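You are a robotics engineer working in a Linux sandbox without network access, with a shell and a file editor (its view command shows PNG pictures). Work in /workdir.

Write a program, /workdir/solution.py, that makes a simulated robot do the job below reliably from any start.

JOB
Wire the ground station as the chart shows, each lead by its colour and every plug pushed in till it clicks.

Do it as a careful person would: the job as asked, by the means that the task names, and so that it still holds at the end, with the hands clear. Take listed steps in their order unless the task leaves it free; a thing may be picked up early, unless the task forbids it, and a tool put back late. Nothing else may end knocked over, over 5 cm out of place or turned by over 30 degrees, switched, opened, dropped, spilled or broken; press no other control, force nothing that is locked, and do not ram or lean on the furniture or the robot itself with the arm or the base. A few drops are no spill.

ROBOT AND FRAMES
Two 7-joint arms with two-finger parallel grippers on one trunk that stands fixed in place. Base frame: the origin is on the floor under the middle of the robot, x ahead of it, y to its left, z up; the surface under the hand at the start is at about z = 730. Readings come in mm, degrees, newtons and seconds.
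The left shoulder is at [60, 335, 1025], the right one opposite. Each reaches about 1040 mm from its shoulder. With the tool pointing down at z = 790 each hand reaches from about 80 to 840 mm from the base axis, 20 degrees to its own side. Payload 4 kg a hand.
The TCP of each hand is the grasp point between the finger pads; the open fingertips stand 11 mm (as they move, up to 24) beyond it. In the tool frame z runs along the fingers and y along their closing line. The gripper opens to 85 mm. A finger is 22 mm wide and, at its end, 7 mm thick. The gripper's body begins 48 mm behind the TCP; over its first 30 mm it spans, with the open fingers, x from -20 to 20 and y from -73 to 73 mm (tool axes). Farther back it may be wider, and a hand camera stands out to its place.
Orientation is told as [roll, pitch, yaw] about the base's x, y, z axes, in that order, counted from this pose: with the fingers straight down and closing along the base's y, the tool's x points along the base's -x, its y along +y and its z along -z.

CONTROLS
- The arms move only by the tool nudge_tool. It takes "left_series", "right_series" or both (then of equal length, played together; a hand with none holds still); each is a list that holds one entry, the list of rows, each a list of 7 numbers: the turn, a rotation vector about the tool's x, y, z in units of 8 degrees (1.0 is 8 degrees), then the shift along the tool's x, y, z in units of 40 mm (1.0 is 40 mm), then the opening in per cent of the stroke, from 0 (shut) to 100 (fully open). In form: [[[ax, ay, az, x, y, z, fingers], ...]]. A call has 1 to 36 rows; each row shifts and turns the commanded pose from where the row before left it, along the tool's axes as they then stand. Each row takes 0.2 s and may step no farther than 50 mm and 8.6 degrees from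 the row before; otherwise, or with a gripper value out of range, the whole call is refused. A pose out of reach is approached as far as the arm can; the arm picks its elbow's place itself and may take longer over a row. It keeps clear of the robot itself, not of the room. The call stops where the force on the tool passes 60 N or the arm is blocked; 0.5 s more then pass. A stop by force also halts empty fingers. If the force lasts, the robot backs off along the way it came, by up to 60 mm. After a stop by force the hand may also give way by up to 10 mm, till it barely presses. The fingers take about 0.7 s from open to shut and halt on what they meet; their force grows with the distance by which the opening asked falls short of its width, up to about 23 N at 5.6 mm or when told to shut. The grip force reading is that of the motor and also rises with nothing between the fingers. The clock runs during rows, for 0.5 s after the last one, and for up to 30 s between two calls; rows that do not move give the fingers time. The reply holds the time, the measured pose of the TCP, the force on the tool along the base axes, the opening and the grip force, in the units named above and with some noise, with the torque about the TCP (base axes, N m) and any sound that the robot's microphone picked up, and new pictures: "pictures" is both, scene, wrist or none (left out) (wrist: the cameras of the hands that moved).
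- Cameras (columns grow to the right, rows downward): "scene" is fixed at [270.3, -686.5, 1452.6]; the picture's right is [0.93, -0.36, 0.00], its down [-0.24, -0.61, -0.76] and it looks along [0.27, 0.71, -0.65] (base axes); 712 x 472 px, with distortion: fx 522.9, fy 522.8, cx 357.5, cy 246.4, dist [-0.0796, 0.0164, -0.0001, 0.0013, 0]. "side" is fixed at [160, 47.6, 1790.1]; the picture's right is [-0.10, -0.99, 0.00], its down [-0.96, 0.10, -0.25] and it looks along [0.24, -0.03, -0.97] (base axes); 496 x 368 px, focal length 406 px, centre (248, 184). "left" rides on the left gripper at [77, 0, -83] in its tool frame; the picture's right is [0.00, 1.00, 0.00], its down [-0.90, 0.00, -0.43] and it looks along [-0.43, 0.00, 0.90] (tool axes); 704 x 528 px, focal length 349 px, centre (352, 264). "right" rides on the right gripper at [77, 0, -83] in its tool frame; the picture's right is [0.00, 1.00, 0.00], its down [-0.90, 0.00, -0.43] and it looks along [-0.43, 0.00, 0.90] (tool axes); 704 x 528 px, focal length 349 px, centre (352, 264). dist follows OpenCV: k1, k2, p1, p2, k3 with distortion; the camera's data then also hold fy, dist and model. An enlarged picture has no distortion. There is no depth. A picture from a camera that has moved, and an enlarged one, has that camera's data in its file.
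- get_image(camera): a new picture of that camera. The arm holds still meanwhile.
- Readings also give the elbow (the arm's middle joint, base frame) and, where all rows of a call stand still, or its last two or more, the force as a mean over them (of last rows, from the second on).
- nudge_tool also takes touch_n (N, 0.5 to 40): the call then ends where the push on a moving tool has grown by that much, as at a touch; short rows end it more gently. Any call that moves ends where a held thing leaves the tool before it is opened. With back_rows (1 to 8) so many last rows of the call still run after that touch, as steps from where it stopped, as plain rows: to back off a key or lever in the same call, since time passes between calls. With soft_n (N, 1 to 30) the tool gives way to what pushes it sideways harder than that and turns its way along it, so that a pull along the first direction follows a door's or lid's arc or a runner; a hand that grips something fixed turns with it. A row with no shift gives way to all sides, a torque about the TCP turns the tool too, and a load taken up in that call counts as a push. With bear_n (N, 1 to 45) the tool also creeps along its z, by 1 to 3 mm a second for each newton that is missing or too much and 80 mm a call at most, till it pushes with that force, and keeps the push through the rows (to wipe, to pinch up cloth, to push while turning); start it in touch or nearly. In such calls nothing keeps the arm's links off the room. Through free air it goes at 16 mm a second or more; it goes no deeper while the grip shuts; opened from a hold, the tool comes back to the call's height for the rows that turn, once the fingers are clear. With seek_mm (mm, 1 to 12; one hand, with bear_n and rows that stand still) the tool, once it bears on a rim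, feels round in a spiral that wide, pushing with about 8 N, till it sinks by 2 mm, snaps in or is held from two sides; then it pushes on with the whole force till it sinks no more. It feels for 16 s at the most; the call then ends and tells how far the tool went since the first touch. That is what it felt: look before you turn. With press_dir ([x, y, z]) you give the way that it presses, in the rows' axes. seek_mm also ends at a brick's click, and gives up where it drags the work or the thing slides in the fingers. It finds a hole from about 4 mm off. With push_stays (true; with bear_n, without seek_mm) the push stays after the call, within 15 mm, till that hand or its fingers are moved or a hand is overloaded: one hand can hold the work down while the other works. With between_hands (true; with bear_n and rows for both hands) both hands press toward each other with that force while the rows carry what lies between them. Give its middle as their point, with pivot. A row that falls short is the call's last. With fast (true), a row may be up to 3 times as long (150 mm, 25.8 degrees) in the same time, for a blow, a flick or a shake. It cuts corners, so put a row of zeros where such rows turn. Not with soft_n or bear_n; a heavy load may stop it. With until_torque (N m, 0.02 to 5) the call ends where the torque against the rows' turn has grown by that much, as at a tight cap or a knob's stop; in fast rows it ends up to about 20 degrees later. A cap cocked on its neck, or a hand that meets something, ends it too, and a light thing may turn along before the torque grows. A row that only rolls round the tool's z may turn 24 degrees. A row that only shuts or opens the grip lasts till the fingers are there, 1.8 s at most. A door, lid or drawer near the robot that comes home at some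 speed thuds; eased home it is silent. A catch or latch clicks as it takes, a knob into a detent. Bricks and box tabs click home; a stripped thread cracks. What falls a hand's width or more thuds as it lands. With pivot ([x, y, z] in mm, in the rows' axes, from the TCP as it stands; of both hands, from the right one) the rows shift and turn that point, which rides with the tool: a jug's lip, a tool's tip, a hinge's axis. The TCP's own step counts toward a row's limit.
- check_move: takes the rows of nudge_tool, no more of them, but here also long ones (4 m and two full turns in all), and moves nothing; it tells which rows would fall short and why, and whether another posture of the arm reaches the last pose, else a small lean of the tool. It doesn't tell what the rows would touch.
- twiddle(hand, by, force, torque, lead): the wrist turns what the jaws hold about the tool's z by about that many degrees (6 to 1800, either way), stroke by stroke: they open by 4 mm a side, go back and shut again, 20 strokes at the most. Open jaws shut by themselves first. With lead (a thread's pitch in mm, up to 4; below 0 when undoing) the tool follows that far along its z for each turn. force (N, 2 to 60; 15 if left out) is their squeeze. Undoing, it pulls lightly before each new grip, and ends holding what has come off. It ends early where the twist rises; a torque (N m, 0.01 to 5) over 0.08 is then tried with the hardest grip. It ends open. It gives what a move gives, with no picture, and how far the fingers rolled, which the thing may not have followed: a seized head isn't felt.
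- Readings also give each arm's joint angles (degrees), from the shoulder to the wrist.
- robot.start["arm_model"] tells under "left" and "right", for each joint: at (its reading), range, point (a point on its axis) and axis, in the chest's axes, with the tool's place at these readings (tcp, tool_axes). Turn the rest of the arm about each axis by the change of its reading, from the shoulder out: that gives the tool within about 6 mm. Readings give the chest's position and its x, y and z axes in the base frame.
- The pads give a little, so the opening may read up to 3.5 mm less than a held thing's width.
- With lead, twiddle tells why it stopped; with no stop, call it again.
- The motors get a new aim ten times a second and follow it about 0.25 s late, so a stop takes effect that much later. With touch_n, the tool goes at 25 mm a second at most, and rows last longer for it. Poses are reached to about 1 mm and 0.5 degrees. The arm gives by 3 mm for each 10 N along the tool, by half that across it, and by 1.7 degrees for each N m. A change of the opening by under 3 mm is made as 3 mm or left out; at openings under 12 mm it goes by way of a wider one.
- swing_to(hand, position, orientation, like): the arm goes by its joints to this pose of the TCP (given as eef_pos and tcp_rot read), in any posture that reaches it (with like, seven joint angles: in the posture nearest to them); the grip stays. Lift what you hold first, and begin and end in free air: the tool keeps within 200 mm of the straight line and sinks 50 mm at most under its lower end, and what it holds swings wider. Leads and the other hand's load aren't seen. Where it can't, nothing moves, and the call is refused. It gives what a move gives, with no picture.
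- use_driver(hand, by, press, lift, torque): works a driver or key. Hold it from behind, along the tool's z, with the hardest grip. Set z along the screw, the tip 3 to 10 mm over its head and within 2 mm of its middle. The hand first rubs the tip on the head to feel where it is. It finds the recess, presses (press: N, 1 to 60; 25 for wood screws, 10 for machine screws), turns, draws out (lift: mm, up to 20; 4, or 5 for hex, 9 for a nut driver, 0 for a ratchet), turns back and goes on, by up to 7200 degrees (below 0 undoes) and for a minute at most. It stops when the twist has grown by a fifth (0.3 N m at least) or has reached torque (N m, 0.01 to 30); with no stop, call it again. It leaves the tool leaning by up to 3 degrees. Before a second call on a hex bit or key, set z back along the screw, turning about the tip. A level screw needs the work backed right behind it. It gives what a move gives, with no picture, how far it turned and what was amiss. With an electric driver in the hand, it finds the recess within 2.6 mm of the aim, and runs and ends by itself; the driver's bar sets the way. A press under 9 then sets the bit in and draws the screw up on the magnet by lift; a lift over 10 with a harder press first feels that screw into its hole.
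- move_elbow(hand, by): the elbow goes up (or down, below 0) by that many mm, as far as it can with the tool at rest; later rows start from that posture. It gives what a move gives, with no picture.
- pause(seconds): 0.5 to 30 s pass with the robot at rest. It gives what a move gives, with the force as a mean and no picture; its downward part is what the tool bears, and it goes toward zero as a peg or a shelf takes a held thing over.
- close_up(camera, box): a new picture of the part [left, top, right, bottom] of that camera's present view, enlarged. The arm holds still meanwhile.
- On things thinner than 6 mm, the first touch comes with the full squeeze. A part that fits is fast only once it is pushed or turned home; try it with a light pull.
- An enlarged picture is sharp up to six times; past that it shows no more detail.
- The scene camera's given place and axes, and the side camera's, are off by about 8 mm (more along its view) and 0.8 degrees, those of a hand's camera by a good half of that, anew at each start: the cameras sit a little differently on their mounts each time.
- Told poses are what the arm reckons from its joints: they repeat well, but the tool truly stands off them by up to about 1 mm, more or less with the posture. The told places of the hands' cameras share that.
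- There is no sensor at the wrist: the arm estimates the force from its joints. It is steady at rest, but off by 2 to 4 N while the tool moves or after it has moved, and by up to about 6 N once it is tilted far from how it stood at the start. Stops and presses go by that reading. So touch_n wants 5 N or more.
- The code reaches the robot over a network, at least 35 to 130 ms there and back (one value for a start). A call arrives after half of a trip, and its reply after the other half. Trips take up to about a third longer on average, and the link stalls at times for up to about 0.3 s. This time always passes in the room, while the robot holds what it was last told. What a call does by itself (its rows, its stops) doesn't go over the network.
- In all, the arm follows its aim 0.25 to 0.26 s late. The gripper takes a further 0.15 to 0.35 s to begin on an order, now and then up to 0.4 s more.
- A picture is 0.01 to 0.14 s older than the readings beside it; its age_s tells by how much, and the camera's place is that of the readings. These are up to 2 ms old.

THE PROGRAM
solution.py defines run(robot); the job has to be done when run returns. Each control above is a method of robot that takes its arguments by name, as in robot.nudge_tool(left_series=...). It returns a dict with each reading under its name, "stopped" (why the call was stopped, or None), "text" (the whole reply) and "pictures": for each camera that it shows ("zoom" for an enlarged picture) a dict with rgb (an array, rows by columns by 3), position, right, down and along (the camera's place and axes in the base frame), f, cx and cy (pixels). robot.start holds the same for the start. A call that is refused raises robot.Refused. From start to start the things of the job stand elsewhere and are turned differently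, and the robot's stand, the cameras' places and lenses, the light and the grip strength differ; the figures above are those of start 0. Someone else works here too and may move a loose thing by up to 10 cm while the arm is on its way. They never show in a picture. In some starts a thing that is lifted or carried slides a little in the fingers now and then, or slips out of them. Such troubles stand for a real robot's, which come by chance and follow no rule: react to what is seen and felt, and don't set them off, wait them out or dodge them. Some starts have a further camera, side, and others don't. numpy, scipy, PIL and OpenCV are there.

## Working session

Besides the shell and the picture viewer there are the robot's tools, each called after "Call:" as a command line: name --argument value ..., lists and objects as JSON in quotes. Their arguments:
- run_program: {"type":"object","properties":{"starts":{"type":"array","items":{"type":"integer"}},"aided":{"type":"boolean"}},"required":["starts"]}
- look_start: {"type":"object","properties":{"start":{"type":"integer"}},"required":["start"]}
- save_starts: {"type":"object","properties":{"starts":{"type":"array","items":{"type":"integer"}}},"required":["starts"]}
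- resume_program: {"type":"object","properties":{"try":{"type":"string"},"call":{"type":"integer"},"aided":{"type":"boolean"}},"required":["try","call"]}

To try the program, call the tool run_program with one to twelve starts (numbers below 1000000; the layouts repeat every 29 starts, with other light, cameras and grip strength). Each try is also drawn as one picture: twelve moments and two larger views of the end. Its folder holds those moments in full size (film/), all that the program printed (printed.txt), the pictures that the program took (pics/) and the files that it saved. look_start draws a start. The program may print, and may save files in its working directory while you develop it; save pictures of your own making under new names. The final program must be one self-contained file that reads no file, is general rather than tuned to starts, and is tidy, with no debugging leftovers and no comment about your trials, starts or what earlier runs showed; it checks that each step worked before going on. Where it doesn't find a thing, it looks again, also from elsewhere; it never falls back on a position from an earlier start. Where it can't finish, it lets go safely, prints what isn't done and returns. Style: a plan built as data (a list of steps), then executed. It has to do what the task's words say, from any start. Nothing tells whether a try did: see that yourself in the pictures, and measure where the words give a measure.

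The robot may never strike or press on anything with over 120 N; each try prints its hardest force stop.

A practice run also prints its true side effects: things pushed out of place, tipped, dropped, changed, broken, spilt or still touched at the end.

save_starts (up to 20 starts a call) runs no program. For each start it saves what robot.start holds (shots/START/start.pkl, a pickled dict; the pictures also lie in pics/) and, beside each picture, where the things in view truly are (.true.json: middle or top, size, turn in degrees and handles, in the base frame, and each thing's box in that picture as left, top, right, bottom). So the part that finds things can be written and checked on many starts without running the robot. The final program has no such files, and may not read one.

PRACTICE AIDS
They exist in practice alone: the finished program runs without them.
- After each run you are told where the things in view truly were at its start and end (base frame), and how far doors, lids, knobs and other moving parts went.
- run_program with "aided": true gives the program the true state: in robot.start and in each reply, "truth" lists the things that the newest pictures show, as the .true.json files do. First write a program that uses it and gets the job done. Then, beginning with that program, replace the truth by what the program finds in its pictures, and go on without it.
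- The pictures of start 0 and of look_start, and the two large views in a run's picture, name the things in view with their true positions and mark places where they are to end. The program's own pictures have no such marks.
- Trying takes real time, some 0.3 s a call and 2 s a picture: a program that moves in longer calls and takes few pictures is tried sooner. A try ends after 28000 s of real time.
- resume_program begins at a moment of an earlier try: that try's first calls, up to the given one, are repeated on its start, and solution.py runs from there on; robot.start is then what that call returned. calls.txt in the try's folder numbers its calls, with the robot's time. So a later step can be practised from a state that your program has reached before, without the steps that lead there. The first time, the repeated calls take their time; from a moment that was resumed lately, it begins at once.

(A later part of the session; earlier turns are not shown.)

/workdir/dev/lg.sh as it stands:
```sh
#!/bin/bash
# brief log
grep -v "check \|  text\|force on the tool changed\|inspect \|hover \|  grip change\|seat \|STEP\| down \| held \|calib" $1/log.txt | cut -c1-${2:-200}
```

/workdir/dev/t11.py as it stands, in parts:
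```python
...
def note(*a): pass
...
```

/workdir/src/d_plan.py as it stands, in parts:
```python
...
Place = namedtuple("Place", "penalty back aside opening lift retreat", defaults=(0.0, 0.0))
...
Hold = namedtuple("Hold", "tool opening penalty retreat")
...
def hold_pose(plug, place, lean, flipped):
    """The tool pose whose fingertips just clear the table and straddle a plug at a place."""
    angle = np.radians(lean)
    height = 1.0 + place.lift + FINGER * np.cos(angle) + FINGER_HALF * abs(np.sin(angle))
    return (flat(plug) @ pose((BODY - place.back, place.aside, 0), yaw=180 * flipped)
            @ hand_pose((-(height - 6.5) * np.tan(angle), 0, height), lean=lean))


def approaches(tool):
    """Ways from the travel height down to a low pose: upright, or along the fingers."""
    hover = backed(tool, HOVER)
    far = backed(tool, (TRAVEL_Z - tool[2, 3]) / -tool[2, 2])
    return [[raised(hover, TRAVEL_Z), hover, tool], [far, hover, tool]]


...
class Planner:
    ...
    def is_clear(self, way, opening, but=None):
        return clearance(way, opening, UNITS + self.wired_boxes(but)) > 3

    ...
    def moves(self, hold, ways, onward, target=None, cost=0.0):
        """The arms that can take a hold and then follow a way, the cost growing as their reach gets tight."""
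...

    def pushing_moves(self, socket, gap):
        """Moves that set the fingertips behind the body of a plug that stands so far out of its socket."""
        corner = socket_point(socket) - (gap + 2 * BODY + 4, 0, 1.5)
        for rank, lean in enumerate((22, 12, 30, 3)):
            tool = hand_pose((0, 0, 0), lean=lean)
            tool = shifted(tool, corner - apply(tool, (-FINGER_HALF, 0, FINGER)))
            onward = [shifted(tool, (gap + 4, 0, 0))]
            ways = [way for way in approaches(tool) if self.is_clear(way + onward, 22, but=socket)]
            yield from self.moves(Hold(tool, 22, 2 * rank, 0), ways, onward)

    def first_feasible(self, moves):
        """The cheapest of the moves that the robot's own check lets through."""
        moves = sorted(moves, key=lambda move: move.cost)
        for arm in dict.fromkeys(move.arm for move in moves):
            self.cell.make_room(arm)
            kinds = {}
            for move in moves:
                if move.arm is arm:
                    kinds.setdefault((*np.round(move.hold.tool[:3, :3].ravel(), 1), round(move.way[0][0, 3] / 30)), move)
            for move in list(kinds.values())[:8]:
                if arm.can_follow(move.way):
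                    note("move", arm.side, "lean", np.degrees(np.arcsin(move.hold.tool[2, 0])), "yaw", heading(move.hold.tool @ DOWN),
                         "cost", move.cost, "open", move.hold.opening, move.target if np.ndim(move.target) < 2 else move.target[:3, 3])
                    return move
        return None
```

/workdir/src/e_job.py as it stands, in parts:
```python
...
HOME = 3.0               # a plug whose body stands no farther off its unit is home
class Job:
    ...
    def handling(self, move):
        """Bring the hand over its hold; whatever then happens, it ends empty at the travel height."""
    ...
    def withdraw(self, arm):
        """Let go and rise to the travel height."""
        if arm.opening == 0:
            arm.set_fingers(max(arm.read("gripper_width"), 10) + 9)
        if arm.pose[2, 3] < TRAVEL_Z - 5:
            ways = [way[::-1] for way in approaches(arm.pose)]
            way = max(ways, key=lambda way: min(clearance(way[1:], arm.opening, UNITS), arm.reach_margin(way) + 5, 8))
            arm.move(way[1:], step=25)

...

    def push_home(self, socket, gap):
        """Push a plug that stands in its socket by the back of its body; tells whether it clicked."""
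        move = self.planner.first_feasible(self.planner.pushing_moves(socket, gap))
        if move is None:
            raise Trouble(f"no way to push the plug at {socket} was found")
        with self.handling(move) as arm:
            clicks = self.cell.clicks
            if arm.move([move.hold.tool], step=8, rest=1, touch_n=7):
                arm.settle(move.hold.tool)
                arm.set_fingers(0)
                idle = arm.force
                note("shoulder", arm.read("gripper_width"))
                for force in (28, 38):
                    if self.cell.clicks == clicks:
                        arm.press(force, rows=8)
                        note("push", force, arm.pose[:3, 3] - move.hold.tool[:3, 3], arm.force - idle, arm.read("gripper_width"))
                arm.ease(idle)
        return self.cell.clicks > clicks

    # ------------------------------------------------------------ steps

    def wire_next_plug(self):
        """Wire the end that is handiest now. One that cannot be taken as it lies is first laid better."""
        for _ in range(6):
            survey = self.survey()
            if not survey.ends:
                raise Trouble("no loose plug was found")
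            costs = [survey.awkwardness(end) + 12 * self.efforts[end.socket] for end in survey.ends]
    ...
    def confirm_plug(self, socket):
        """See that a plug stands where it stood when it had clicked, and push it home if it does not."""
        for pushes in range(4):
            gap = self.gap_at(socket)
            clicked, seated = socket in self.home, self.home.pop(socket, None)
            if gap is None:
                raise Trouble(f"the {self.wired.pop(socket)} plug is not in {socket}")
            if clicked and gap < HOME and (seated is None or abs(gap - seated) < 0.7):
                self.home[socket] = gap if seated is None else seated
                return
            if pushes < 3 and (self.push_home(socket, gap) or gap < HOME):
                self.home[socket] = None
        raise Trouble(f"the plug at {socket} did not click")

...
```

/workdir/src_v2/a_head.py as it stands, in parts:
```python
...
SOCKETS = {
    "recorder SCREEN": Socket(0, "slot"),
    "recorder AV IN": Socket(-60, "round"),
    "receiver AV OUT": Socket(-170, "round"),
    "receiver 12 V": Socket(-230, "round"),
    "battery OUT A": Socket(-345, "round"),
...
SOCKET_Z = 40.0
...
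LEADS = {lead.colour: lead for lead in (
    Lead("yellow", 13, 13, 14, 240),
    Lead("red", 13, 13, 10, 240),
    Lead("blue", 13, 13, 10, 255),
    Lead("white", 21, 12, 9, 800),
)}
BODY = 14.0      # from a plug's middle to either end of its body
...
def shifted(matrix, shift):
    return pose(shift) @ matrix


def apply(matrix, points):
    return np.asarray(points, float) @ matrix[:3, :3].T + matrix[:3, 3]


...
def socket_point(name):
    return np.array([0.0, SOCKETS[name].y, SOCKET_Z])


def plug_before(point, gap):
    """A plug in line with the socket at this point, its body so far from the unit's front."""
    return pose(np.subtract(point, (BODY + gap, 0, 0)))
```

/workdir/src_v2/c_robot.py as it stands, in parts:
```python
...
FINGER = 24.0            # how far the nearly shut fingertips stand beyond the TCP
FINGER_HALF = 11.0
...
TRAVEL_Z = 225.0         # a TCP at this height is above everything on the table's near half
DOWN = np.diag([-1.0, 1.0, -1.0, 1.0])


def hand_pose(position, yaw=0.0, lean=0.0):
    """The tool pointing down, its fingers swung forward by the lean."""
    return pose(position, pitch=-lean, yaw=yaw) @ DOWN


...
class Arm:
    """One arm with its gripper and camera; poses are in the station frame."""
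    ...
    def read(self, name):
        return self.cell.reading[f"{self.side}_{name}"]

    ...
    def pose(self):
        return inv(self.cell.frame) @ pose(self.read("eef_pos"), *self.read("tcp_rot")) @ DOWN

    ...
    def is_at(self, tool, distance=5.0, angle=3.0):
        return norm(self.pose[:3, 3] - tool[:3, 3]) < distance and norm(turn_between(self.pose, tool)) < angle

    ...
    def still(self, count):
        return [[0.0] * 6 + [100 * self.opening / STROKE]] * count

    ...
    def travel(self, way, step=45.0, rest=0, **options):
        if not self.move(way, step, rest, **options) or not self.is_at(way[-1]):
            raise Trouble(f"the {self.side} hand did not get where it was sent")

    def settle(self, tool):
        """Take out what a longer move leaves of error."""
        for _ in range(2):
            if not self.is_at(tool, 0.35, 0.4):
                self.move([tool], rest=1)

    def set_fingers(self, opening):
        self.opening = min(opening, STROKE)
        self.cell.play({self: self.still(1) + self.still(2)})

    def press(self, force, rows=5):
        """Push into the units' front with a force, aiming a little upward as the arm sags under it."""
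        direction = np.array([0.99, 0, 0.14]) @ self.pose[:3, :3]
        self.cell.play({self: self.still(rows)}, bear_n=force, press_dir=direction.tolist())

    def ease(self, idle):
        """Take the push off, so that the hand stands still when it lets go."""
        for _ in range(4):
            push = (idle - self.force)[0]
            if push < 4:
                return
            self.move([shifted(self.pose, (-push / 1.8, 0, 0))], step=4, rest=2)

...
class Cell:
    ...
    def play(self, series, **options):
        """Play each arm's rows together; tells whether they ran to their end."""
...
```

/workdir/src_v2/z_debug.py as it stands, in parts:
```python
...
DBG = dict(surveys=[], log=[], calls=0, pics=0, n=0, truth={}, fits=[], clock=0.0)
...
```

```bash
cd /workdir && dev/lg.sh runs/010_start11 170 | grep -v "ends\|places" | head -150
```

```text
[ 18    13] frame [575.1 300.7 730.3] -0.02
[ 27    28] move left lean -16.00 yaw -0.57 cost 1.31 open 26 None
[ 38    50] touch [14.5  0.  -0.1] [-0.4  0.7  0.8]
[ 39    52] press 20 [14.  -0.1 -0.6] [-11.2   0.6   3.8]
[ 46    60] touch [ 6.6  0.  -0.3] [2.4 0.7 0.3]
[ 47    62] press 20 [ 6.2 -0.1 -0.3] [-7.6  0.4  3.4]
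[ 48    63] press 24 [ 6.2 -0.1 -0.3] [-7.7  0.5  3.3]
[ 49    65] press 28 [ 6.2 -0.1 -0.3] [-7.6  0.4  3.4]
[ 50    66] WIRED recorder AV IN False
[ 54    72] gap recorder AV IN 3.75 [558.0, 240.0, 770.0]
[ 55    72] move left lean -22.00 yaw 0.00 cost -1.25 open 22 None
[ 61    81] shoulder 8.80
[ 62    84] push 28 [ 4.8 -0.4 -1.5] [-27.9   1.    0.6] 8.40
[ 63    86] push 38 [ 5.7 -0.3 -1.7] [-38.8   1.6   4.1] 8.40
[ 64    88]   reply  snap
[ 68    95] gap recorder AV IN -2.25 [563.0, 240.0, 770.0]
[ 77   108] move left lean -25.00 yaw -58.91 cost -1.25 open 26 None
[ 88   130] touch [13.8  0.5 -0.5] [ 0.3 -0.7  0.5]
[ 89   131] press 20 [ 7.6 -0.2 -1.3] [-6.   0.1  2.5]
[ 90   133] press 24 [ 6.7 -0.1 -1.2] [-9.1  1.5  1.5]
[ 91   134] press 28 [ 6.7 -0.1 -1.2] [-9.1  1.5  1.6]
[ 92   136] WIRED receiver AV OUT False
[ 96   142] gap receiver AV OUT 4.50 [557.0, 130.0, 770.0]
[ 97   142] move left lean -22.00 yaw 0.00 cost -1.25 open 22 None
[103   151] shoulder 8.80
[104   154]   reply  snap
[104   154] push 28 [ 9.5 -0.5  0.2] [-27.9   4.6   3. ] 8.80
[109   162] gap receiver AV OUT -1.50 [563.0, 130.0, 770.0]
[118   175] move left lean -25.00 yaw 6.45 cost 1.04 open 34 None
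[127   194] touch [ 9.3  0.2 -1.3] [-0.3  0.7  0.2]
[128   196] press 20 [ 5.5 -0.3 -1.6] [-8.8  0.4  2.6]
[129   197] press 24 [ 5.2 -0.2 -1.6] [-8.9  0.7  3. ]
[130   199] press 28 [ 5.1 -0.2 -1.6] [-9.2  0.7  3. ]
[131   200] WIRED recorder SCREEN False
[135   206] gap recorder SCREEN 4.50 [555.0, 300.0, 771.0]
[136   206] move left lean -22.00 yaw 0.00 cost -1.25 open 22 None
[140   214] shoulder 8.80
[141   216]   reply  snap
[141   216] push 28 [ 8.  -0.1 -0.7] [-26.   -0.6  -0.4] 8.80
[146   224] gap recorder SCREEN -0.50 [560.0, 300.0, 771.0]
[156   241] move left lean -30.00 yaw -0.26 cost 12.58 open 26 None
[167   268] touch [ 7.6  0.2 -0.5] [-2.4  1.7 -0.5]
[168   270] press 20 [ 7.1  0.4 -0.6] [-8.5  4.4  1.2]
[169   271] press 24 [ 7.1  0.4 -0.6] [-8.4  4.4  1.1]
[170   273] press 28 [ 7.1  0.4 -0.6] [-8.5  4.5  1.2]
[171   274] WIRED monitor 12 V False
[175   283] gap monitor 12 V None [544.0, -229.0, 736.0]
[177   284] gap monitor 12 V None [544.0, -229.0, 736.0]
[177   284] PRINT wire_next_plug: the blue plug is not in monitor 12 V
[187   302] move left lean -35.00 yaw -9.22 cost 17.56 open 34 None
[196   326] touch [10.2  0.3  0. ] [0.6 0.5 1.1]
[197   327] press 20 [10.   1.   0.5] [-8.   2.8  2.1]
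[204   335] touch [11.4  0.2 -0.3] [-0.3 -0.  -0.1]
[205   336] press 20 [ 9.5  0.2 -0.4] [-7.5  2.1  0.3]
[212   344] touch [13.2  0.2 -0.1] [ 2.9 -0.6 -1.2]
[213   345] press 20 [13.2  0.2 -0. ] [-4.4  0.4 -0.4]
[219   355] PRINT wire_next_plug: the white plug sits badly in the fingers
[228   369] move right lean -30.00 yaw -0.55 cost 8.14 open 34 None
[239   389] touch [ 8.  -0.4  0.3] [-1.1  0.3  0. ]
[240   390] press 20 [ 6.3 -0.3  0. ] [-8.5  1.   1.9]
[241   392] press 24 [ 6.3 -0.3  0. ] [-8.7  1.   2. ]
[242   393] press 28 [ 6.2 -0.3 -0.1] [-8.3  1.4  0.2]
[243   395] WIRED monitor VIDEO False
[247   401] gap monitor VIDEO 5.50 [555.0, -309.0, 768.0]
[248   401] move right lean -22.00 yaw 0.00 cost -1.25 open 22 None
[254   410] shoulder 0.00
[255   413] push 28 [32.8  1.1  3.2] [-17.4  -3.   -5.4] 0.00
[256   415]   reply stopped in row 8 (right hand): the arm was blocked (hand on something outside); the commanded pose is now the  
[256   415] push 38 [32.8  3.4  6.4] [-6.3  0.4  1. ] 0.00
[261   422] gap monitor VIDEO None [537.0, -310.0, 736.0]
[263   424] gap monitor VIDEO None [537.0, -310.0, 736.0]
[263   424] PRINT wire_next_plug: the white plug is not in monitor VIDEO
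[272   435] move right lean -25.00 yaw 67.96 cost -0.72 open 26 None
[283   459] touch [ 5.6  0.1 -0.2] [0.6 1.  0.3]
[284   460] press 20 [ 4.6 -0.  -0.5] [-8.3 -0.8  2. ]
[285   462] press 24 [ 4.6 -0.1 -0.5] [-8.2 -0.8  2.1]
[286   463] press 28 [ 4.6 -0.1 -0.5] [-8.4 -1.1  2. ]
[287   465] WIRED battery OUT B False
[291   471] gap battery OUT B 5.00 [555.0, -105.0, 770.0]
[292   471] move right lean -22.00 yaw 0.00 cost -1.25 open 22 None
[298   480] shoulder 8.80
[299   482]   reply  snap
[299   482] push 28 [ 6.2  0.6 -0.8] [-26.2  -4.    1.4] 8.80
[304   490] gap battery OUT B -0.50 [561.0, -105.0, 770.0]
[313   500] move left lean -25.00 yaw 10.01 cost -0.89 open 26 None
[324   524] touch [ 5.5 -0.  -0.3] [ 0.  -0.1 -1. ]
[325   525] press 20 [ 3.5 -0.  -0.6] [-8.8  2.4  2. ]
[326   526] press 24 [ 3.4 -0.  -0.6] [-9.4  2.5  2.1]
[327   528] press 28 [ 3.4 -0.  -0.6] [-9.2  2.6  2. ]
[328   529] WIRED receiver 12 V False
[332   535] gap receiver 12 V 4.25 [556.0, 70.0, 770.0]
[333   535] move left lean -22.00 yaw 0.00 cost -1.25 open 22 None
[339   545] shoulder 8.80
[340   547]   reply  snap
[340   547] push 28 [ 7.5 -0.8 -0.1] [-26.7  -0.5   3.4] 8.80
[345   555] gap receiver 12 V -1.25 [561.0, 70.0, 770.0]
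[354   567] move right lean -25.00 yaw -35.26 cost -1.25 open 26 None
[365   588] touch [ 6.8 -0.5 -0.2] [-1.5 -0.2  1.1]
[366   590] press 20 [ 5.  -0.6 -0.4] [-9.4 -1.6  1.5]
[367   592] press 24 [ 5.  -0.6 -0.4] [-9.5 -1.6  1.6]
[368   593] press 28 [ 4.9 -0.6 -0.5] [-9.9 -1.8  1.5]
[369   594] WIRED battery OUT A False
[373   600] gap battery OUT A 4.75 [555.0, -44.0, 770.0]
[374   600] move right lean -22.00 yaw 0.00 cost -1.11 open 22 None
[380   610] shoulder 8.80
[381   612]   reply  snap
[381   612] push 28 [6.1 1.6 0.4] [-27.8  -3.6   2.8] 8.80
[387   622] gap battery OUT A -1.00 [561.0, -44.0, 770.0]
[397   635] move right lean -30.00 yaw -9.26 cost 6.35 open 26 None
[408   654] touch [ 6.5 -0.3  0. ] [ 2.7  0.  -2.3]
[409   655] press 20 [ 6.  -0.3 -0.5] [-7.4 -0.5 -0.4]
[410   657] press 24 [ 6.  -0.2 -0.5] [-7.4 -0.5 -0.3]
[411   658] press 28 [ 6.  -0.2 -0.5] [-7.4 -0.5 -0.3]
[412   660] WIRED monitor 12 V False
[416   666] gap monitor 12 V 4.75 [555.0, -239.0, 769.0]
[417   666] move right lean -22.00 yaw 0.00 cost -1.25 open 22 None
[422   675] shoulder 7.90
[423   677] push 28 [ 4.3 -0.2 -3.5] [-28.4  -1.8  -1.3] 0.00
[424   679] push 38 [ 4.7  0.  -4. ] [-37.4  -1.6  -1.7] 0.00
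[430   688] gap monitor 12 V 5.25 [555.0, -240.0, 767.0]
[431   688] move right lean -22.00 yaw 0.00 cost -1.25 open 22 None
[437   698] shoulder 0.00
[438   700] push 28 [30.9  0.3  4.2] [-18.8  -1.5  -6. ] 0.00
[439   703]   reply stopped in row 8 (right hand): the arm was blocked (hand on something outside); the commanded pose is now the  
[439   703] push 38 [30.8  2.5  7.2] [-6.7  0.6 -2.5] 0.00
[444   710] gap monitor 12 V None [550.0, -218.0, 736.0]
[446   711] gap monitor 12 V None [550.0, -218.0, 736.0]
[446   711] PRINT wire_next_plug: the blue plug is not in monitor 12 V
[455   723] move right lean -30.00 yaw -7.63 cost 6.35 open 26 None
[466   744] touch [ 7.5 -0.4  0.5] [-1.7  0.6  0.3]
[467   745] press 20 [ 5.6 -0.3 -0. ] [-9.6 -0.   1.3]
[468   747] press 24 [ 5.3 -0.4 -0.1] [-11.   -0.3   1.8]
[469   748] press 28 [ 5.3 -0.3 -0.1] [-9.8 -0.1  1.2]
[470   750] WIRED monitor 12 V False
[474   756] gap monitor 12 V 4.50 [556.0, -239.0, 769.0]
[475   756] move right lean -22.00 yaw 0.00 cost -1.25 open 22 None
[479   764] shoulder 7.90
[480   766] push 28 [ 4.3 -0.2 -3.9] [-29.3  -0.9   1.1] 0.00
[481   768] push 38 [ 4.8 -0.3 -6. ] [-37.7  -0.7  -1.7] 0.00
[487   778] gap monitor 12 V 4.50 [555.0, -240.0, 767.0]
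[488   778] move right lean -22.00 yaw 0.00 cost -1.25 open 22 None
[494   788] shoulder 0.00
[495   790] push 28 [28.8  0.2  3.5] [-19.6  -1.9 -12.7] 0.00
[496   792]   reply stopped in row 8 (right hand): the arm was blocked (hand on something outside); the commanded pose is now the  
[496   792] push 38 [27.3  1.2  9.6] [-7.8  1.9 -0.5] 0.00
[501   800] gap monitor 12 V None [551.0, -234.0, 736.0]
[503   801] gap monitor 12 V None [551.0, -234.0, 736.0]
[503   801] PRINT wire_next_plug: the blue plug is not in monitor 12 V
[512   813] move right lean -30.00 yaw -2.18 cost 6.35 open 34 None
[523   834] touch [ 7.   0.2 -0.4] [-1.9  0.7  0.9]
```

```bash
cd /workdir && dev/lg.sh runs/010_start26 170 | grep -v "ends\|places\| press 2\|touch" | head -150
```

```text
[ 18    16] frame [473.9 350.3 730.9] -0.03
[ 27    30] move left lean -25.00 yaw 22.19 cost -1.25 open 26 None
[ 42    59] WIRED receiver 12 V False
[ 46    65] gap receiver 12 V 3.25 [456.0, 121.0, 770.0]
[ 47    65] move left lean -22.00 yaw 0.00 cost -1.25 open 22 None
[ 53    74] shoulder 8.80
[ 54    76]   reply  snap
[ 54    76] push 28 [ 5.6 -0.4  0.5] [-30.6   1.8   3.1] 8.80
[ 59    86] gap receiver 12 V -2.00 [461.0, 120.0, 770.0]
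[ 68   100] move left lean -25.00 yaw -27.10 cost -0.27 open 26 None
[ 83   126] WIRED battery OUT A False
[ 87   132] gap battery OUT A 3.25 [455.0, 5.0, 770.0]
[ 88   132] move left lean -22.00 yaw 0.00 cost -0.13 open 22 None
[ 94   142] shoulder 8.80
[ 95   144]   reply  snap
[ 95   144] push 28 [ 6.8 -0.   0.4] [-29.9   4.   -0.7] 8.80
[101   154] gap battery OUT A -2.00 [461.0, 5.0, 771.0]
[119   173] move left lean -25.00 yaw -6.51 cost 1.59 open 26 None
[133   203] WIRED battery OUT B False
[140   218] gap battery OUT B 4.75 [455.0, -54.0, 769.0]
[147   218] move right lean -3.00 yaw 0.00 cost 4.75 open 22 None
[153   228] shoulder 0.00
[154   230]   reply  snap
[154   230] push 28 [10.9  0.7  4.4] [-29.2  -2.6   5.5] 0.00
[160   239] gap battery OUT B -0.75 [461.0, -55.0, 770.0]
[173   255] move left lean -30.00 yaw -60.55 cost 12.05 open 26 None
[188   285] WIRED monitor 12 V False
[192   293] gap monitor 12 V 5.00 [455.0, -189.0, 769.0]
[193   293] move right lean -22.00 yaw 0.00 cost -1.25 open 22 None
[199   303] shoulder 7.30
[200   305] push 28 [4.8 0.8 0.2] [-28.4   0.6   1. ] 0.00
[201   307] push 38 [ 5.5  1.3 -0.1] [-37.9   1.1   0.3] 0.00
[206   315] gap monitor 12 V 5.50 [455.0, -189.0, 767.0]
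[207   315] move right lean -22.00 yaw 0.00 cost -1.25 open 22 None
[213   324] shoulder 0.00
[214   326] push 28 [35.9  1.4  3.7] [-18.9  -2.6 -12.2] 0.00
[215   329] push 38 [34.1 -3.2  3.2] [-32.4   0.1  -7. ] 0.00
[222   340] gap monitor 12 V None [451.0, -185.0, 736.0]
[224   341] gap monitor 12 V None [451.0, -185.0, 736.0]
[224   341] PRINT wire_next_plug: the blue plug is not in monitor 12 V
[234   358] move left lean -35.00 yaw -14.76 cost 14.20 open 26 None
[235   362] PRINT wire_next_plug: the left hand did not get where it was sent
[245   379] move left lean -30.00 yaw -20.35 cost 13.53 open 34 None
[258   407] WIRED monitor VIDEO False
[262   416] gap monitor VIDEO None [439.0, -265.0, 736.0]
[264   417] gap monitor VIDEO None [439.0, -265.0, 736.0]
[264   417] PRINT wire_next_plug: the white plug is not in monitor VIDEO
[273   428] move left lean -16.00 yaw 132.39 cost 6.14 open 34 None
[288   458] WIRED recorder SCREEN False
[292   464] gap recorder SCREEN 5.25 [455.0, 350.0, 769.0]
[293   464] move left lean -12.00 yaw 0.00 cost 0.75 open 22 None
[299   474] shoulder 2.40
[300   476]   reply  snap
[300   476] push 28 [10.3  0.6  0.9] [-30.2  -0.6   4.7] 2.40
[306   485] gap recorder SCREEN 0.50 [460.0, 350.0, 768.0]
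[316   501] move left lean -30.00 yaw 0.00 cost 14.15 open 34 None
[332   528] WIRED monitor VIDEO False
[336   537] gap monitor VIDEO None [444.0, -261.0, 736.0]
[338   538] gap monitor VIDEO None [444.0, -261.0, 736.0]
[338   538] PRINT wire_next_plug: the white plug is not in monitor VIDEO
[348   554] move left lean -35.00 yaw -14.91 cost 14.20 open 26 None
[361   578] WIRED monitor 12 V False
[365   587] gap monitor 12 V 4.25 [455.0, -189.0, 769.0]
[367   588] move right lean -22.00 yaw 0.00 cost -1.25 open 22 None
[373   598] shoulder 8.00
[374   600]   reply  snap
[374   600] push 28 [6.6 0.5 1.1] [-27.1  -0.3   1.6] 8.00
[380   609] gap monitor 12 V -1.25 [461.0, -190.0, 770.0]
[398   624] move left lean -6.00 yaw -0.72 cost 7.54 open 26 None
[413   651] WIRED receiver AV OUT False
[417   657] gap receiver AV OUT 5.50 [456.0, 180.0, 769.0]
[418   657] move left lean -22.00 yaw 0.00 cost -1.25 open 22 None
[424   667] shoulder 7.70
[425   669] push 28 [20.3 -1.3  7.8] [-19.    2.   14.3] 0.00
[426   671] push 38 [39.5 -1.3 12.4] [-43.1   2.3  19.7] 0.00
[431   679] gap receiver AV OUT 6.50 [456.0, 180.0, 769.0]
[432   679] move left lean -22.00 yaw 0.00 cost -1.25 open 22 None
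[438   689] shoulder 7.70
[439   691] push 28 [ 5.3 -0.   2.6] [-29.9   2.4   9.6] 0.00
[440   693] push 38 [40.1 -0.9 12.2] [-28.7   3.2  15. ] 0.00
[445   700] gap receiver AV OUT 6.50 [455.0, 180.0, 769.0]
[446   700] move left lean -22.00 yaw 0.00 cost -1.25 open 22 None
[452   710] shoulder 7.30
[453   712] push 28 [17.  -1.1  7.5] [-1.4 -0.6  2.9] 0.00
[454   714] push 38 [40.4 -1.7 12.4] [-36.9   1.2  16.1] 0.00
[459   723] gap receiver AV OUT 6.50 [455.0, 180.0, 768.0]
[459   723] PRINT wire_next_plug: the plug at receiver AV OUT did not click
[468   734] move left lean -16.00 yaw 39.46 cost 14.15 open 25 None
[483   760] WIRED recorder AV IN False
[487   766] gap recorder AV IN 4.00 [457.0, 290.0, 770.0]
[488   766] move left lean -12.00 yaw 0.00 cost 0.75 open 22 None
[492   773] shoulder 8.80
[493   775]   reply  snap
[493   775] push 28 [ 7.4  0.2 -0.3] [-29.4   0.7   3.6] 8.80
[498   783] gap recorder AV IN -1.75 [463.0, 290.0, 770.0]
[508   800] move left lean -30.00 yaw 3.71 cost 14.12 open 34 None
[530   835] WIRED monitor VIDEO False
[534   843] gap monitor VIDEO None [444.0, -273.0, 736.0]
[536   844] gap monitor VIDEO None [444.0, -273.0, 736.0]
[536   844] PRINT wire_next_plug: the white plug is not in monitor VIDEO
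[546   859] move left lean -30.00 yaw -2.88 cost 14.24 open 34 None
[568   895] WIRED monitor VIDEO False
[572   904] gap monitor VIDEO None [437.0, -259.0, 736.0]
[574   905] gap monitor VIDEO None [437.0, -259.0, 736.0]
[574   905] PRINT wire_next_plug: the white plug is not in monitor VIDEO
[584   919] move left lean -30.00 yaw 5.01 cost 14.11 open 34 None
[599   946] WIRED monitor VIDEO False
[603   956] gap monitor VIDEO None [441.0, -258.0, 736.0]
[605   957] gap monitor VIDEO None [441.0, -258.0, 736.0]
[605   957] PRINT wire_next_plug: the white plug is not in monitor VIDEO
[615   971] move left lean -30.00 yaw 4.57 cost 14.08 open 34 None
[639  1008] WIRED monitor VIDEO False
[643  1016] gap monitor VIDEO None [442.0, -266.0, 736.0]
[645  1018] gap monitor VIDEO None [442.0, -266.0, 736.0]
[645  1018] PRINT wire_next_plug: the white plug is not in monitor VIDEO
[655  1031] move left lean -30.00 yaw 2.97 cost 14.17 open 34 None
[670  1058] WIRED monitor VIDEO False
[674  1066] gap monitor VIDEO None [449.0, -271.0, 736.0]
[676  1067] gap monitor VIDEO None [449.0, -271.0, 736.0]
[676  1067] PRINT wire_next_plug: the white plug is not in monitor VIDEO
[686  1083] move left lean -30.00 yaw -3.21 cost 14.22 open 34 None
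[704  1116] PRINT wire_next_plug: the white plug sits badly in the fingers
[705  1121] PRINT Not done, no plug is home at: receiver AV OUT, monitor VIDEO
[705  1121] cpu 81.94
```

```bash
cd /workdir && for r in runs/009* runs/008* runs/010*; do echo $r; grep " down " $r/log.txt | awk '{printf "%s ", $NF}'; echo; done; for r in runs/009*; do echo $r; grep -h " press \|WIRED" $r/log.txt | cut -c12-90 | awk '/press/{l=l" | "$0} /WIRED/{print l" -> "$2,$3,$4; l=""}'; done
```

```text
runs/009_start0
22.50 23.00 22.80 23.00 22.80 23.00 22.10 22.50 22.60 23.10 23.00 
runs/009_start11
43.80 43.50 43.70 43.60 44.30 44.10 43.80 44.40 
runs/009_start12
21.50 21.60 21.90 21.90 22.00 21.80 22.10 21.80 22.10 21.30 
runs/009_start25
44.80 44.70 44.80 44.90 44.50 44.90 44.50 44.80 
runs/009_start26
35.40 35.40 35.00 36.10 35.40 36.20 35.30 35.70 
runs/009_start8
22.30 21.60 21.50 22.00 22.20 21.70 21.70 21.50 21.80 
runs/008_start0
0.2] -0.2] -0.7] -0.2] -0.1] 0.1] 0.1] 0.3] 
runs/008_start7
-0.2] 0.6] -0.1] 0.1] 0.1] -0.1] -0.4] 0.4] 
runs/010_start11
43.40 44.00 43.80 44.00 43.80 43.50 43.40 43.80 43.40 43.50 43.90 43.60 43.60 43.60 44.00 
runs/010_start26
35.90 35.60 35.90 35.70 35.70 35.60 35.80 35.80 35.90 35.70 35.80 36.10 35.60 35.90 35.50 35.40 
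runs/009_start0
 |  press 20 [-1.2  0.2 -0.7] [-13.7   0.7   1.3] -> recorder SCREEN True
 |  press 20 [ 0.3 -0.4 -1.3] [-16.1  -0.6   4.2] -> battery OUT A
 |  press 20 [ 0.4 -0.3 -1.1] [-15.5   3.5   4.3] -> receiver 12 V
 |  press 20 [-0.2 -0.2 -0.6] [-13.   -1.9  -0.4] -> monitor VIDEO True
 |  press 20 [ 0.8 -0.1 -0.9] [-15.8  -1.2   3.1] -> battery OUT B
 |  press 20 [-0.9 -0.2 -0.9] [-15.6   0.6   2.6] -> monitor 12 V
 |  press 20 [ 4.1 -0.6 -1.3] [-16.8   2.1   3.9] |  press 24 [-0.1 -0.4 -1.4] [-24.2   3.3   2.6] -> recorder AV IN
 |  press 20 [ 0.9 -0.3 -1.3] [-13.    2.4  -0.3] -> receiver AV OUT
runs/009_start11
 |  press 20 [12.1  0.1 -1.2] [-24.6   1.2   9. ] |  press 20 [-0.2 -0.3 -0.4] [-15.2   3.1   4.8] -> recorder AV IN
 |  press 20 [ 0.5  0.1 -1.4] [-11.3   3.    1. ] -> receiver AV OUT
 |  press 20 [-0.9 -0.1 -0.8] [-17.    2.9   2.6] -> recorder SCREEN True
 |  press 20 [-1.3  0.2 -0.9] [-16.5  10.2   2.5] -> monitor 12 V
 |  press 20 [ 0.3  0.9 -1.2] [-13.5   6.9   2.4] -> monitor VIDEO True
 |  press 20 [-2.  -0.3  0.1] [-14.5  -1.7   0.6] -> battery OUT B
 |  press 20 [-0.8  0.1 -0.7] [-14.8   3.2   2.3] -> receiver 12 V
 |  press 20 [-0.5  0.1 -0.9] [-15.1  -3.1  -0.7] -> battery OUT A
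runs/009_start12
 |  press 20 [ 0.6  0.3 -1.1] [-13.    1.5   3.9] -> receiver AV OUT
 |  press 20 [ 3.6 -0.2 -1.4] [-16.6   2.7   3.9] |  press 24 [-0.4 -0.3 -1.1] [-22.5   2.3   3.5] -> recorder AV IN
 |  press 20 [ 1.   0.2 -1.3] [-12.2   1.9   2.3] -> recorder SCREEN True
 |  press 20 [ 0.9  0.  -0.9] [-11.1  -0.2   1. ] -> monitor VIDEO True
 |  press 20 [ 1.1 -0.3 -1.4] [-11.4  -0.9   4.7] -> battery OUT A
 |  press 20 [-0.8  0.3 -0.9] [-11.6   3.3   1.3] -> receiver 12 V
 |  press 20 [-0.3 -0.2 -0.7] [-14.2  -1.6   1.5] -> monitor 12 V
 |  press 20 [-0.2 -0.4 -0.7] [-11.2  -0.1   2. ] -> battery OUT B
runs/009_start25
 |  press 20 [-0.7  0.2 -0.1] [-12.2  -1.7   2.2] -> monitor 12 V
 |  press 20 [-1.2  0.3 -0.5] [-12.9  -0.8   3.9] -> battery OUT B
 |  press 20 [-0.6 -0.3 -0.6] [-13.8  -0.4   2.8] -> monitor VIDEO True
 |  press 20 [ 2.8  0.2 -1.5] [-19.7  -0.1   5.7] |  press 24 [-1.2 -0.1 -1. ] [-26.2  -0.    6.3] -> recorder SCREEN True
 |  press 20 [ 0.5  0.  -0.8] [-11.6   2.1   2.7] -> battery OUT A
 |  press 20 [-1.1  0.  -0.6] [-16.6  -0.5   3.5] -> receiver 12 V
 |  press 20 [ 5.2  0.1 -2.1] [-14.3  -0.    1.7] |  press 24 [ 0.5  0.  -1.9] [-24.5  -0.9   1.8] -> receiver AV OUT
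 |  press 20 [ 5.7 -0.  -1.8] [-8.2  0.1  1.7] |  press 24 [-0.2 -0.2 -1.9] [-21.7   0.9   3.8] -> recorder AV IN
runs/009_start26
 |  press 20 [-1.1 -0.  -0.8] [-15.7  -0.2   0.1] -> receiver 12 V
 |  press 20 [-1.5 -0.1 -0.8] [-16.7   4.4   1.2] -> battery OUT A
 |  press 20 [-0.5  0.3 -0.7] [-17.2   3.3   0.9] -> battery OUT B
 |  press 20 [-1.5  0.6 -0.7] [-17.3   5.5   2.4] -> monitor 12 V
 |  press 20 [ 3.   0.4 -1.6] [-19.2   7.5   3.2] |  press 24 [-1.5  0.6 -1.2] [-22.8   7.6   2. ] -> monitor VIDEO True
 |  press 20 [-1.2 -0.4 -0.9] [-14.5   1.9   2.7] -> recorder SCREEN True
 |  press 20 [ 3.4 -0.1 -0.2] [-20.   -0.6   0.9] |  press 24 [-0.8 -0.1 -0.3] [-26.    1.    0.7] -> receiver AV OUT
 |  press 20 [-1.5  0.2 -1. ] [-14.3  -1.5   2.3] -> recorder AV IN
runs/009_start8
 |  press 20 [ 5.4  0.2 -2.1] [-16.3   2.3   1.4] |  press 24 [ 1.2  0.2 -2.1] [-24.5   1.4   3.4] -> recorder AV IN
 |  press 20 [ 4.  -0.3 -1.7] [-16.1   0.9   3.6] |  press 24 [-0.   0.1 -1.7] [-24.3   2.2   4.2] -> receiver AV OUT
 |  press 20 [ 1.4  0.1 -0.7] [-13.1   0.4   2.1] -> monitor VIDEO True
 |  press 20 [ 1.4  0.1 -1.9] [-10.    0.5   3.3] -> recorder SCREEN True
 |  press 20 [-0.6  0.4 -0.8] [-12.    0.7   0.2] -> receiver 12 V
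 |  press 20 [ 1.2 -0.3 -1.2] [-12.    0.    3.1] -> monitor 12 V
 |  press 20 [ 3.1 -1.2 -1.1] [-14.1  -1.    0.5] -> battery OUT A
 |  press 20 [-1.3 -0.1 -0.4] [-13.3  -1.9   0.5] -> battery OUT B
```

```bash
cd /workdir && python3 - <<'EOF'
def sub(path, old, new, count=1):
    s=open(path).read()
    assert s.count(old)>=1, (path, old)
    open(path,'w').write(s.replace(old,new,count))
s=open('src/d_plan.py').read()
a=s.index('    def pushing_moves'); b=s.index('    def first_feasible')
s=s[:a]+'''    def pushing_moves(self, socket, gap, from_behind):
        """Moves that take a plug which stands so far out of its socket by its body, or behind that."""
        lead, plug = LEADS[self.wired[socket]], plug_before(socket_point(socket), gap)
        for rank, lean in enumerate((3, 12, 22, 30) if from_behind else (25, 16, 30, 35, 6)):
            if from_behind:
                corner = apply(plug, (-BODY - 3, 0, -3.5 if lean > 5 else -8))
                tool = hand_pose(corner - apply(hand_pose((0, 0, 0), lean=lean), (-FINGER_HALF, 0, FINGER)), lean=lean)
            else:
                tool = shifted(hold_pose(plug, Place(0, 23, 0, 0), lean, False), (0, 0, SOCKET_Z - 10))
            opening = (8 if from_behind else lead.width) + 13
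            onward = [shifted(tool, (gap + 3, 0, 0))]
            ways = [way for way in approaches(tool) if self.is_clear(way + onward, opening, but=socket)]
            yield from self.moves(Hold(tool, opening, 2 * rank, 0), ways, onward)

'''+s[b:]
open('src/d_plan.py','w').write(s)
s=open('src/e_job.py').read()
a=s.index('    def push_home'); b=s.index('    # ------------------------------------------------------------ steps')
s=s[:a]+'''    def push_home(self, socket, gap, from_behind):
        """Take hold of a plug that stands in its socket and push it in; tells whether it clicked."""
        move = self.planner.first_feasible(self.planner.pushing_moves(socket, gap, from_behind))
        clicks = self.cell.clicks
        if move is not None:
            with self.handling(move) as arm:
                if arm.move([move.hold.tool], step=8, rest=1, touch_n=7):
                    arm.settle(move.hold.tool)
                    arm.set_fingers(0)
                    idle = arm.force
                    note("regrip", from_behind, arm.read("gripper_width"))
                    if arm.read("gripper_width") > 7:
                        arm.move([shifted(arm.pose, PUSH * (gap + (20 if from_behind else 14)))], step=2.5, rest=2, touch_n=32)
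                        note("push", arm.pose[:3, 3] - move.hold.tool[:3, 3], arm.force - idle, arm.read("gripper_width"))
                        arm.ease(idle)
                    arm.let_go()
        return self.cell.clicks > clicks

'''+s[b:]
open('src/e_job.py','w').write(s)
sub('src/e_job.py','self.push_home(socket, gap) or','self.push_home(socket, gap, pushes > 0 and gap > HOME) or')
sub('src/e_job.py','''        if arm.opening == 0:
            arm.set_fingers(max(arm.read("gripper_width"), 10) + 9)
        if arm.pose''','''        arm.let_go()
        if arm.pose''')
sub('src/e_job.py','''                    arm.let_go()
''','')
sub('src/c_robot.py','''    def press(self, force, rows=5):
        """Push into the units' front with a force, aiming a little upward as the arm sags under it."""
        direction = np.array([0.99, 0, 0.14]) @ self.pose[:3, :3]
        self.cell.play({self: self.still(rows)}, bear_n=force, press_dir=direction.tolist())
''','''    def let_go(self):
        if self.opening == 0:
            self.set_fingers(max(self.read("gripper_width"), 10) + 9)

    def press(self, force, rows=5):
        self.cell.play({self: self.still(rows)}, bear_n=force, press_dir=(PUSH @ self.pose[:3, :3]).tolist())
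''')
sub('src/c_robot.py','''DOWN = np.diag([-1.0, 1.0, -1.0, 1.0])
''','''DOWN = np.diag([-1.0, 1.0, -1.0, 1.0])
PUSH = np.array([0.99, 0.0, 0.14])       # into the units' fronts, a little upward as the arm sags under a push
''')
sub('src/c_robot.py','''        if not self.move(way, step, rest, **options) or not self.is_at(way[-1]):
            raise''','''        through = self.move(way, step, rest, **options)
        if through and not self.is_at(way[-1]) and self.is_at(way[-1], 40, 15):
            through = self.move(way[-1:], step, 2, **options)
        if not through or not self.is_at(way[-1]):
            raise''')
EOF
cat > dev/x_weak.py <<'EOF'

_insert, _press = Job.insert, Arm.press
def _weak_insert(self, arm, colour, socket, grip):
    if 'monitor' not in socket or self.efforts[socket] < 2: Arm.press = lambda s, force, rows=5: _press(s, 10, rows)
    try:
        return _insert(self, arm, colour, socket, grip)
    finally:
        Arm.press = _press
Job.insert = _weak_insert
_push = Job.push_home
def _pushx(self, socket, gap, behind):
    first = socket not in DBG.setdefault('pushed', set()); DBG['pushed'].add(socket)
    return _push(self, socket, gap, (list(SOCKETS).index(socket) + (self.cell.frame[0, 3] > 550)) % 2 == 1 if first else behind)
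Job.push_home = _pushx
EOF
python3 dev/build.py dev/x_weak.py; grep -h "seat " runs/009*/log.txt runs/010*/log.txt | cut -c12-44 | sort | awk '{k=$2" "$3; v=($4+0>0 && $4!="12" && $4 !~ /[A-Z]/)?$4:$5; a[k]=a[k]" "v} END{for(k in a) print k, a[k]}'
```

```text
1591 lines
recorder SCREEN  22.03 22.14 22.19 22.22 22.22 22.23 22.27 22.28 22.36 22.39
battery OUT  13.59 13.66 13.88 13.88 13.90 13.91 13.95 14.01 14.05 14.11 13.16 13.29 13.34 13.40 13.44 13.45 13.53 13.53 13.55 13.58
monitor VIDEO  12.76 14.29 14.93 17.03 19.27 19.37 19.42 19.58 19.62 19.72 19.77 19.78 19.90 19.99 20.00 20.02 20.08 20.09 22.04 22.06 22.17 22.22 22.26 22.28 22.39
recorder AV  13.78 13.82 13.83 13.94 14.07 14.09 14.09 14.10 14.27 15.12
receiver AV  13.30 13.76 13.86 13.96 14.05 14.08 14.09 14.10 14.13 14.16 14.27 14.52
receiver 12  13.01 13.06 13.61 13.64 13.68 13.70 13.73 13.84 13.85 13.85
monitor 12  0.00 0.00 11.32 11.70 12.62 13.24 13.33 13.35 13.45 13.48 13.49 13.51 13.56 13.57 13.58 13.66 13.67 13.70 13.75 13.80 13.88 4.44 4.63 6.39 6.79 9.96
```

Call:
run_program --starts '[12,26]' --aided true

```text
start 12: the program ran to its end; ended at 767 s after 483 calls; force stops 0; side effects: none; picture: runs/011_start12/film.png
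truly, at the start (base frame, mm): yellow lead middle [435.0, 124.0, 733.0]; yellow plug middle [483.0, 202.0, 736.0], turned -63.0 degrees; yellow plug middle [527.0, 118.0, 736.0], turned -62.0 degrees; red lead middle [468.0, 18.0, 733.0]; red plug middle [555.0, 41.0, 736.0], turned -107.0 degrees; red plug middle [528.0, -50.0, 736.0], turned -107.0 degrees; blue lead middle [384.0, -179.0, 733.0]; blue plug middle [478.0, -167.0, 736.0], turned -117.0 degrees; blue plug middle [431.0, -261.0, 736.0], turned -117.0 degrees; white lead middle [400.0, 46.0, 730.0]; white plug middle [395.0, 377.0, 736.0], turned -77.0 degrees; white plug middle [534.0, -237.0, 736.0], turned -77.0 degrees
truly, at the end (base frame, mm): yellow lead middle [535.0, 135.0, 761.0]; yellow plug middle [613.0, 190.0, 770.0], turned -90.0 degrees; yellow plug middle [613.0, 80.0, 770.0], turned -90.0 degrees; red lead middle [534.0, -37.0, 760.0]; red plug middle [611.0, 20.0, 770.0], turned -90.0 degrees; red plug middle [606.0, -95.0, 769.0], turned -88.0 degrees; blue lead middle [536.0, -222.0, 755.0]; blue plug middle [610.0, -155.0, 769.0], turned -90.0 degrees; blue plug middle [611.0, -290.0, 769.0], turned -90.0 degrees; white lead middle [520.0, -47.0, 745.0]; white plug middle [610.0, 250.0, 770.0], turned -91.0 degrees; white plug middle [611.0, -360.0, 770.0], turned -90.0 degrees
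wire_next_plug: the white plug has slipped in the fingers
wire_next_plug: the plug at battery OUT A did not click
wire_next_plug: the fingers do not hold the blue plug
wire_next_plug: the fingers do not hold the blue plug
wire_next_plug: no loose plug was found
wire_next_plug: no loose plug was found
wire_next_plug: no loose plug was found
wire_next_plug: no loose plug was found
wire_next_plug: no loose plug was found
wire_next_plug: no loose plug was found
Not done, no plug is home at: battery OUT A

start 26: the program ran to its end; ended at 662 s after 427 calls; force stops 0; side effects: none; picture: runs/011_start26/film.png
truly, at the start (base frame, mm): yellow lead middle [293.0, 264.0, 733.0]; yellow plug middle [372.0, 311.0, 736.0], turned -90.0 degrees; yellow plug middle [372.0, 216.0, 736.0], turned -90.0 degrees; red lead middle [299.0, 19.0, 733.0]; red plug middle [352.0, 92.0, 736.0], turned -68.0 degrees; red plug middle [388.0, 4.0, 736.0], turned -67.0 degrees; blue lead middle [246.0, -118.0, 733.0]; blue plug middle [330.0, -74.0, 736.0], turned -96.0 degrees; blue plug middle [319.0, -179.0, 736.0], turned -96.0 degrees; white lead middle [301.0, 87.0, 737.0]; white plug middle [371.0, 429.0, 736.0], turned -137.0 degrees; white plug middle [366.0, -223.0, 736.0], turned -111.0 degrees; wiring chart middle [748.0, 86.0, 863.0], turned -105.0 degrees
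truly, at the end (base frame, mm): yellow lead middle [385.0, 235.0, 761.0]; yellow plug middle [463.0, 290.0, 770.0], turned -90.0 degrees; yellow plug middle [463.0, 180.0, 770.0], turned -90.0 degrees; red lead middle [386.0, 62.0, 762.0]; red plug middle [461.0, 120.0, 770.0], turned -90.0 degrees; red plug middle [461.0, 5.0, 770.0], turned -90.0 degrees; blue lead middle [386.0, -122.0, 759.0]; blue plug middle [461.0, -55.0, 770.0], turned -90.0 degrees; blue plug middle [460.0, -190.0, 769.0], turned -90.0 degrees; white lead middle [308.0, 28.0, 744.0]; white plug middle [460.0, 349.0, 770.0], turned 91.0 degrees; white plug middle [460.0, -260.0, 770.0], turned -90.0 degrees
All leads are wired.
```

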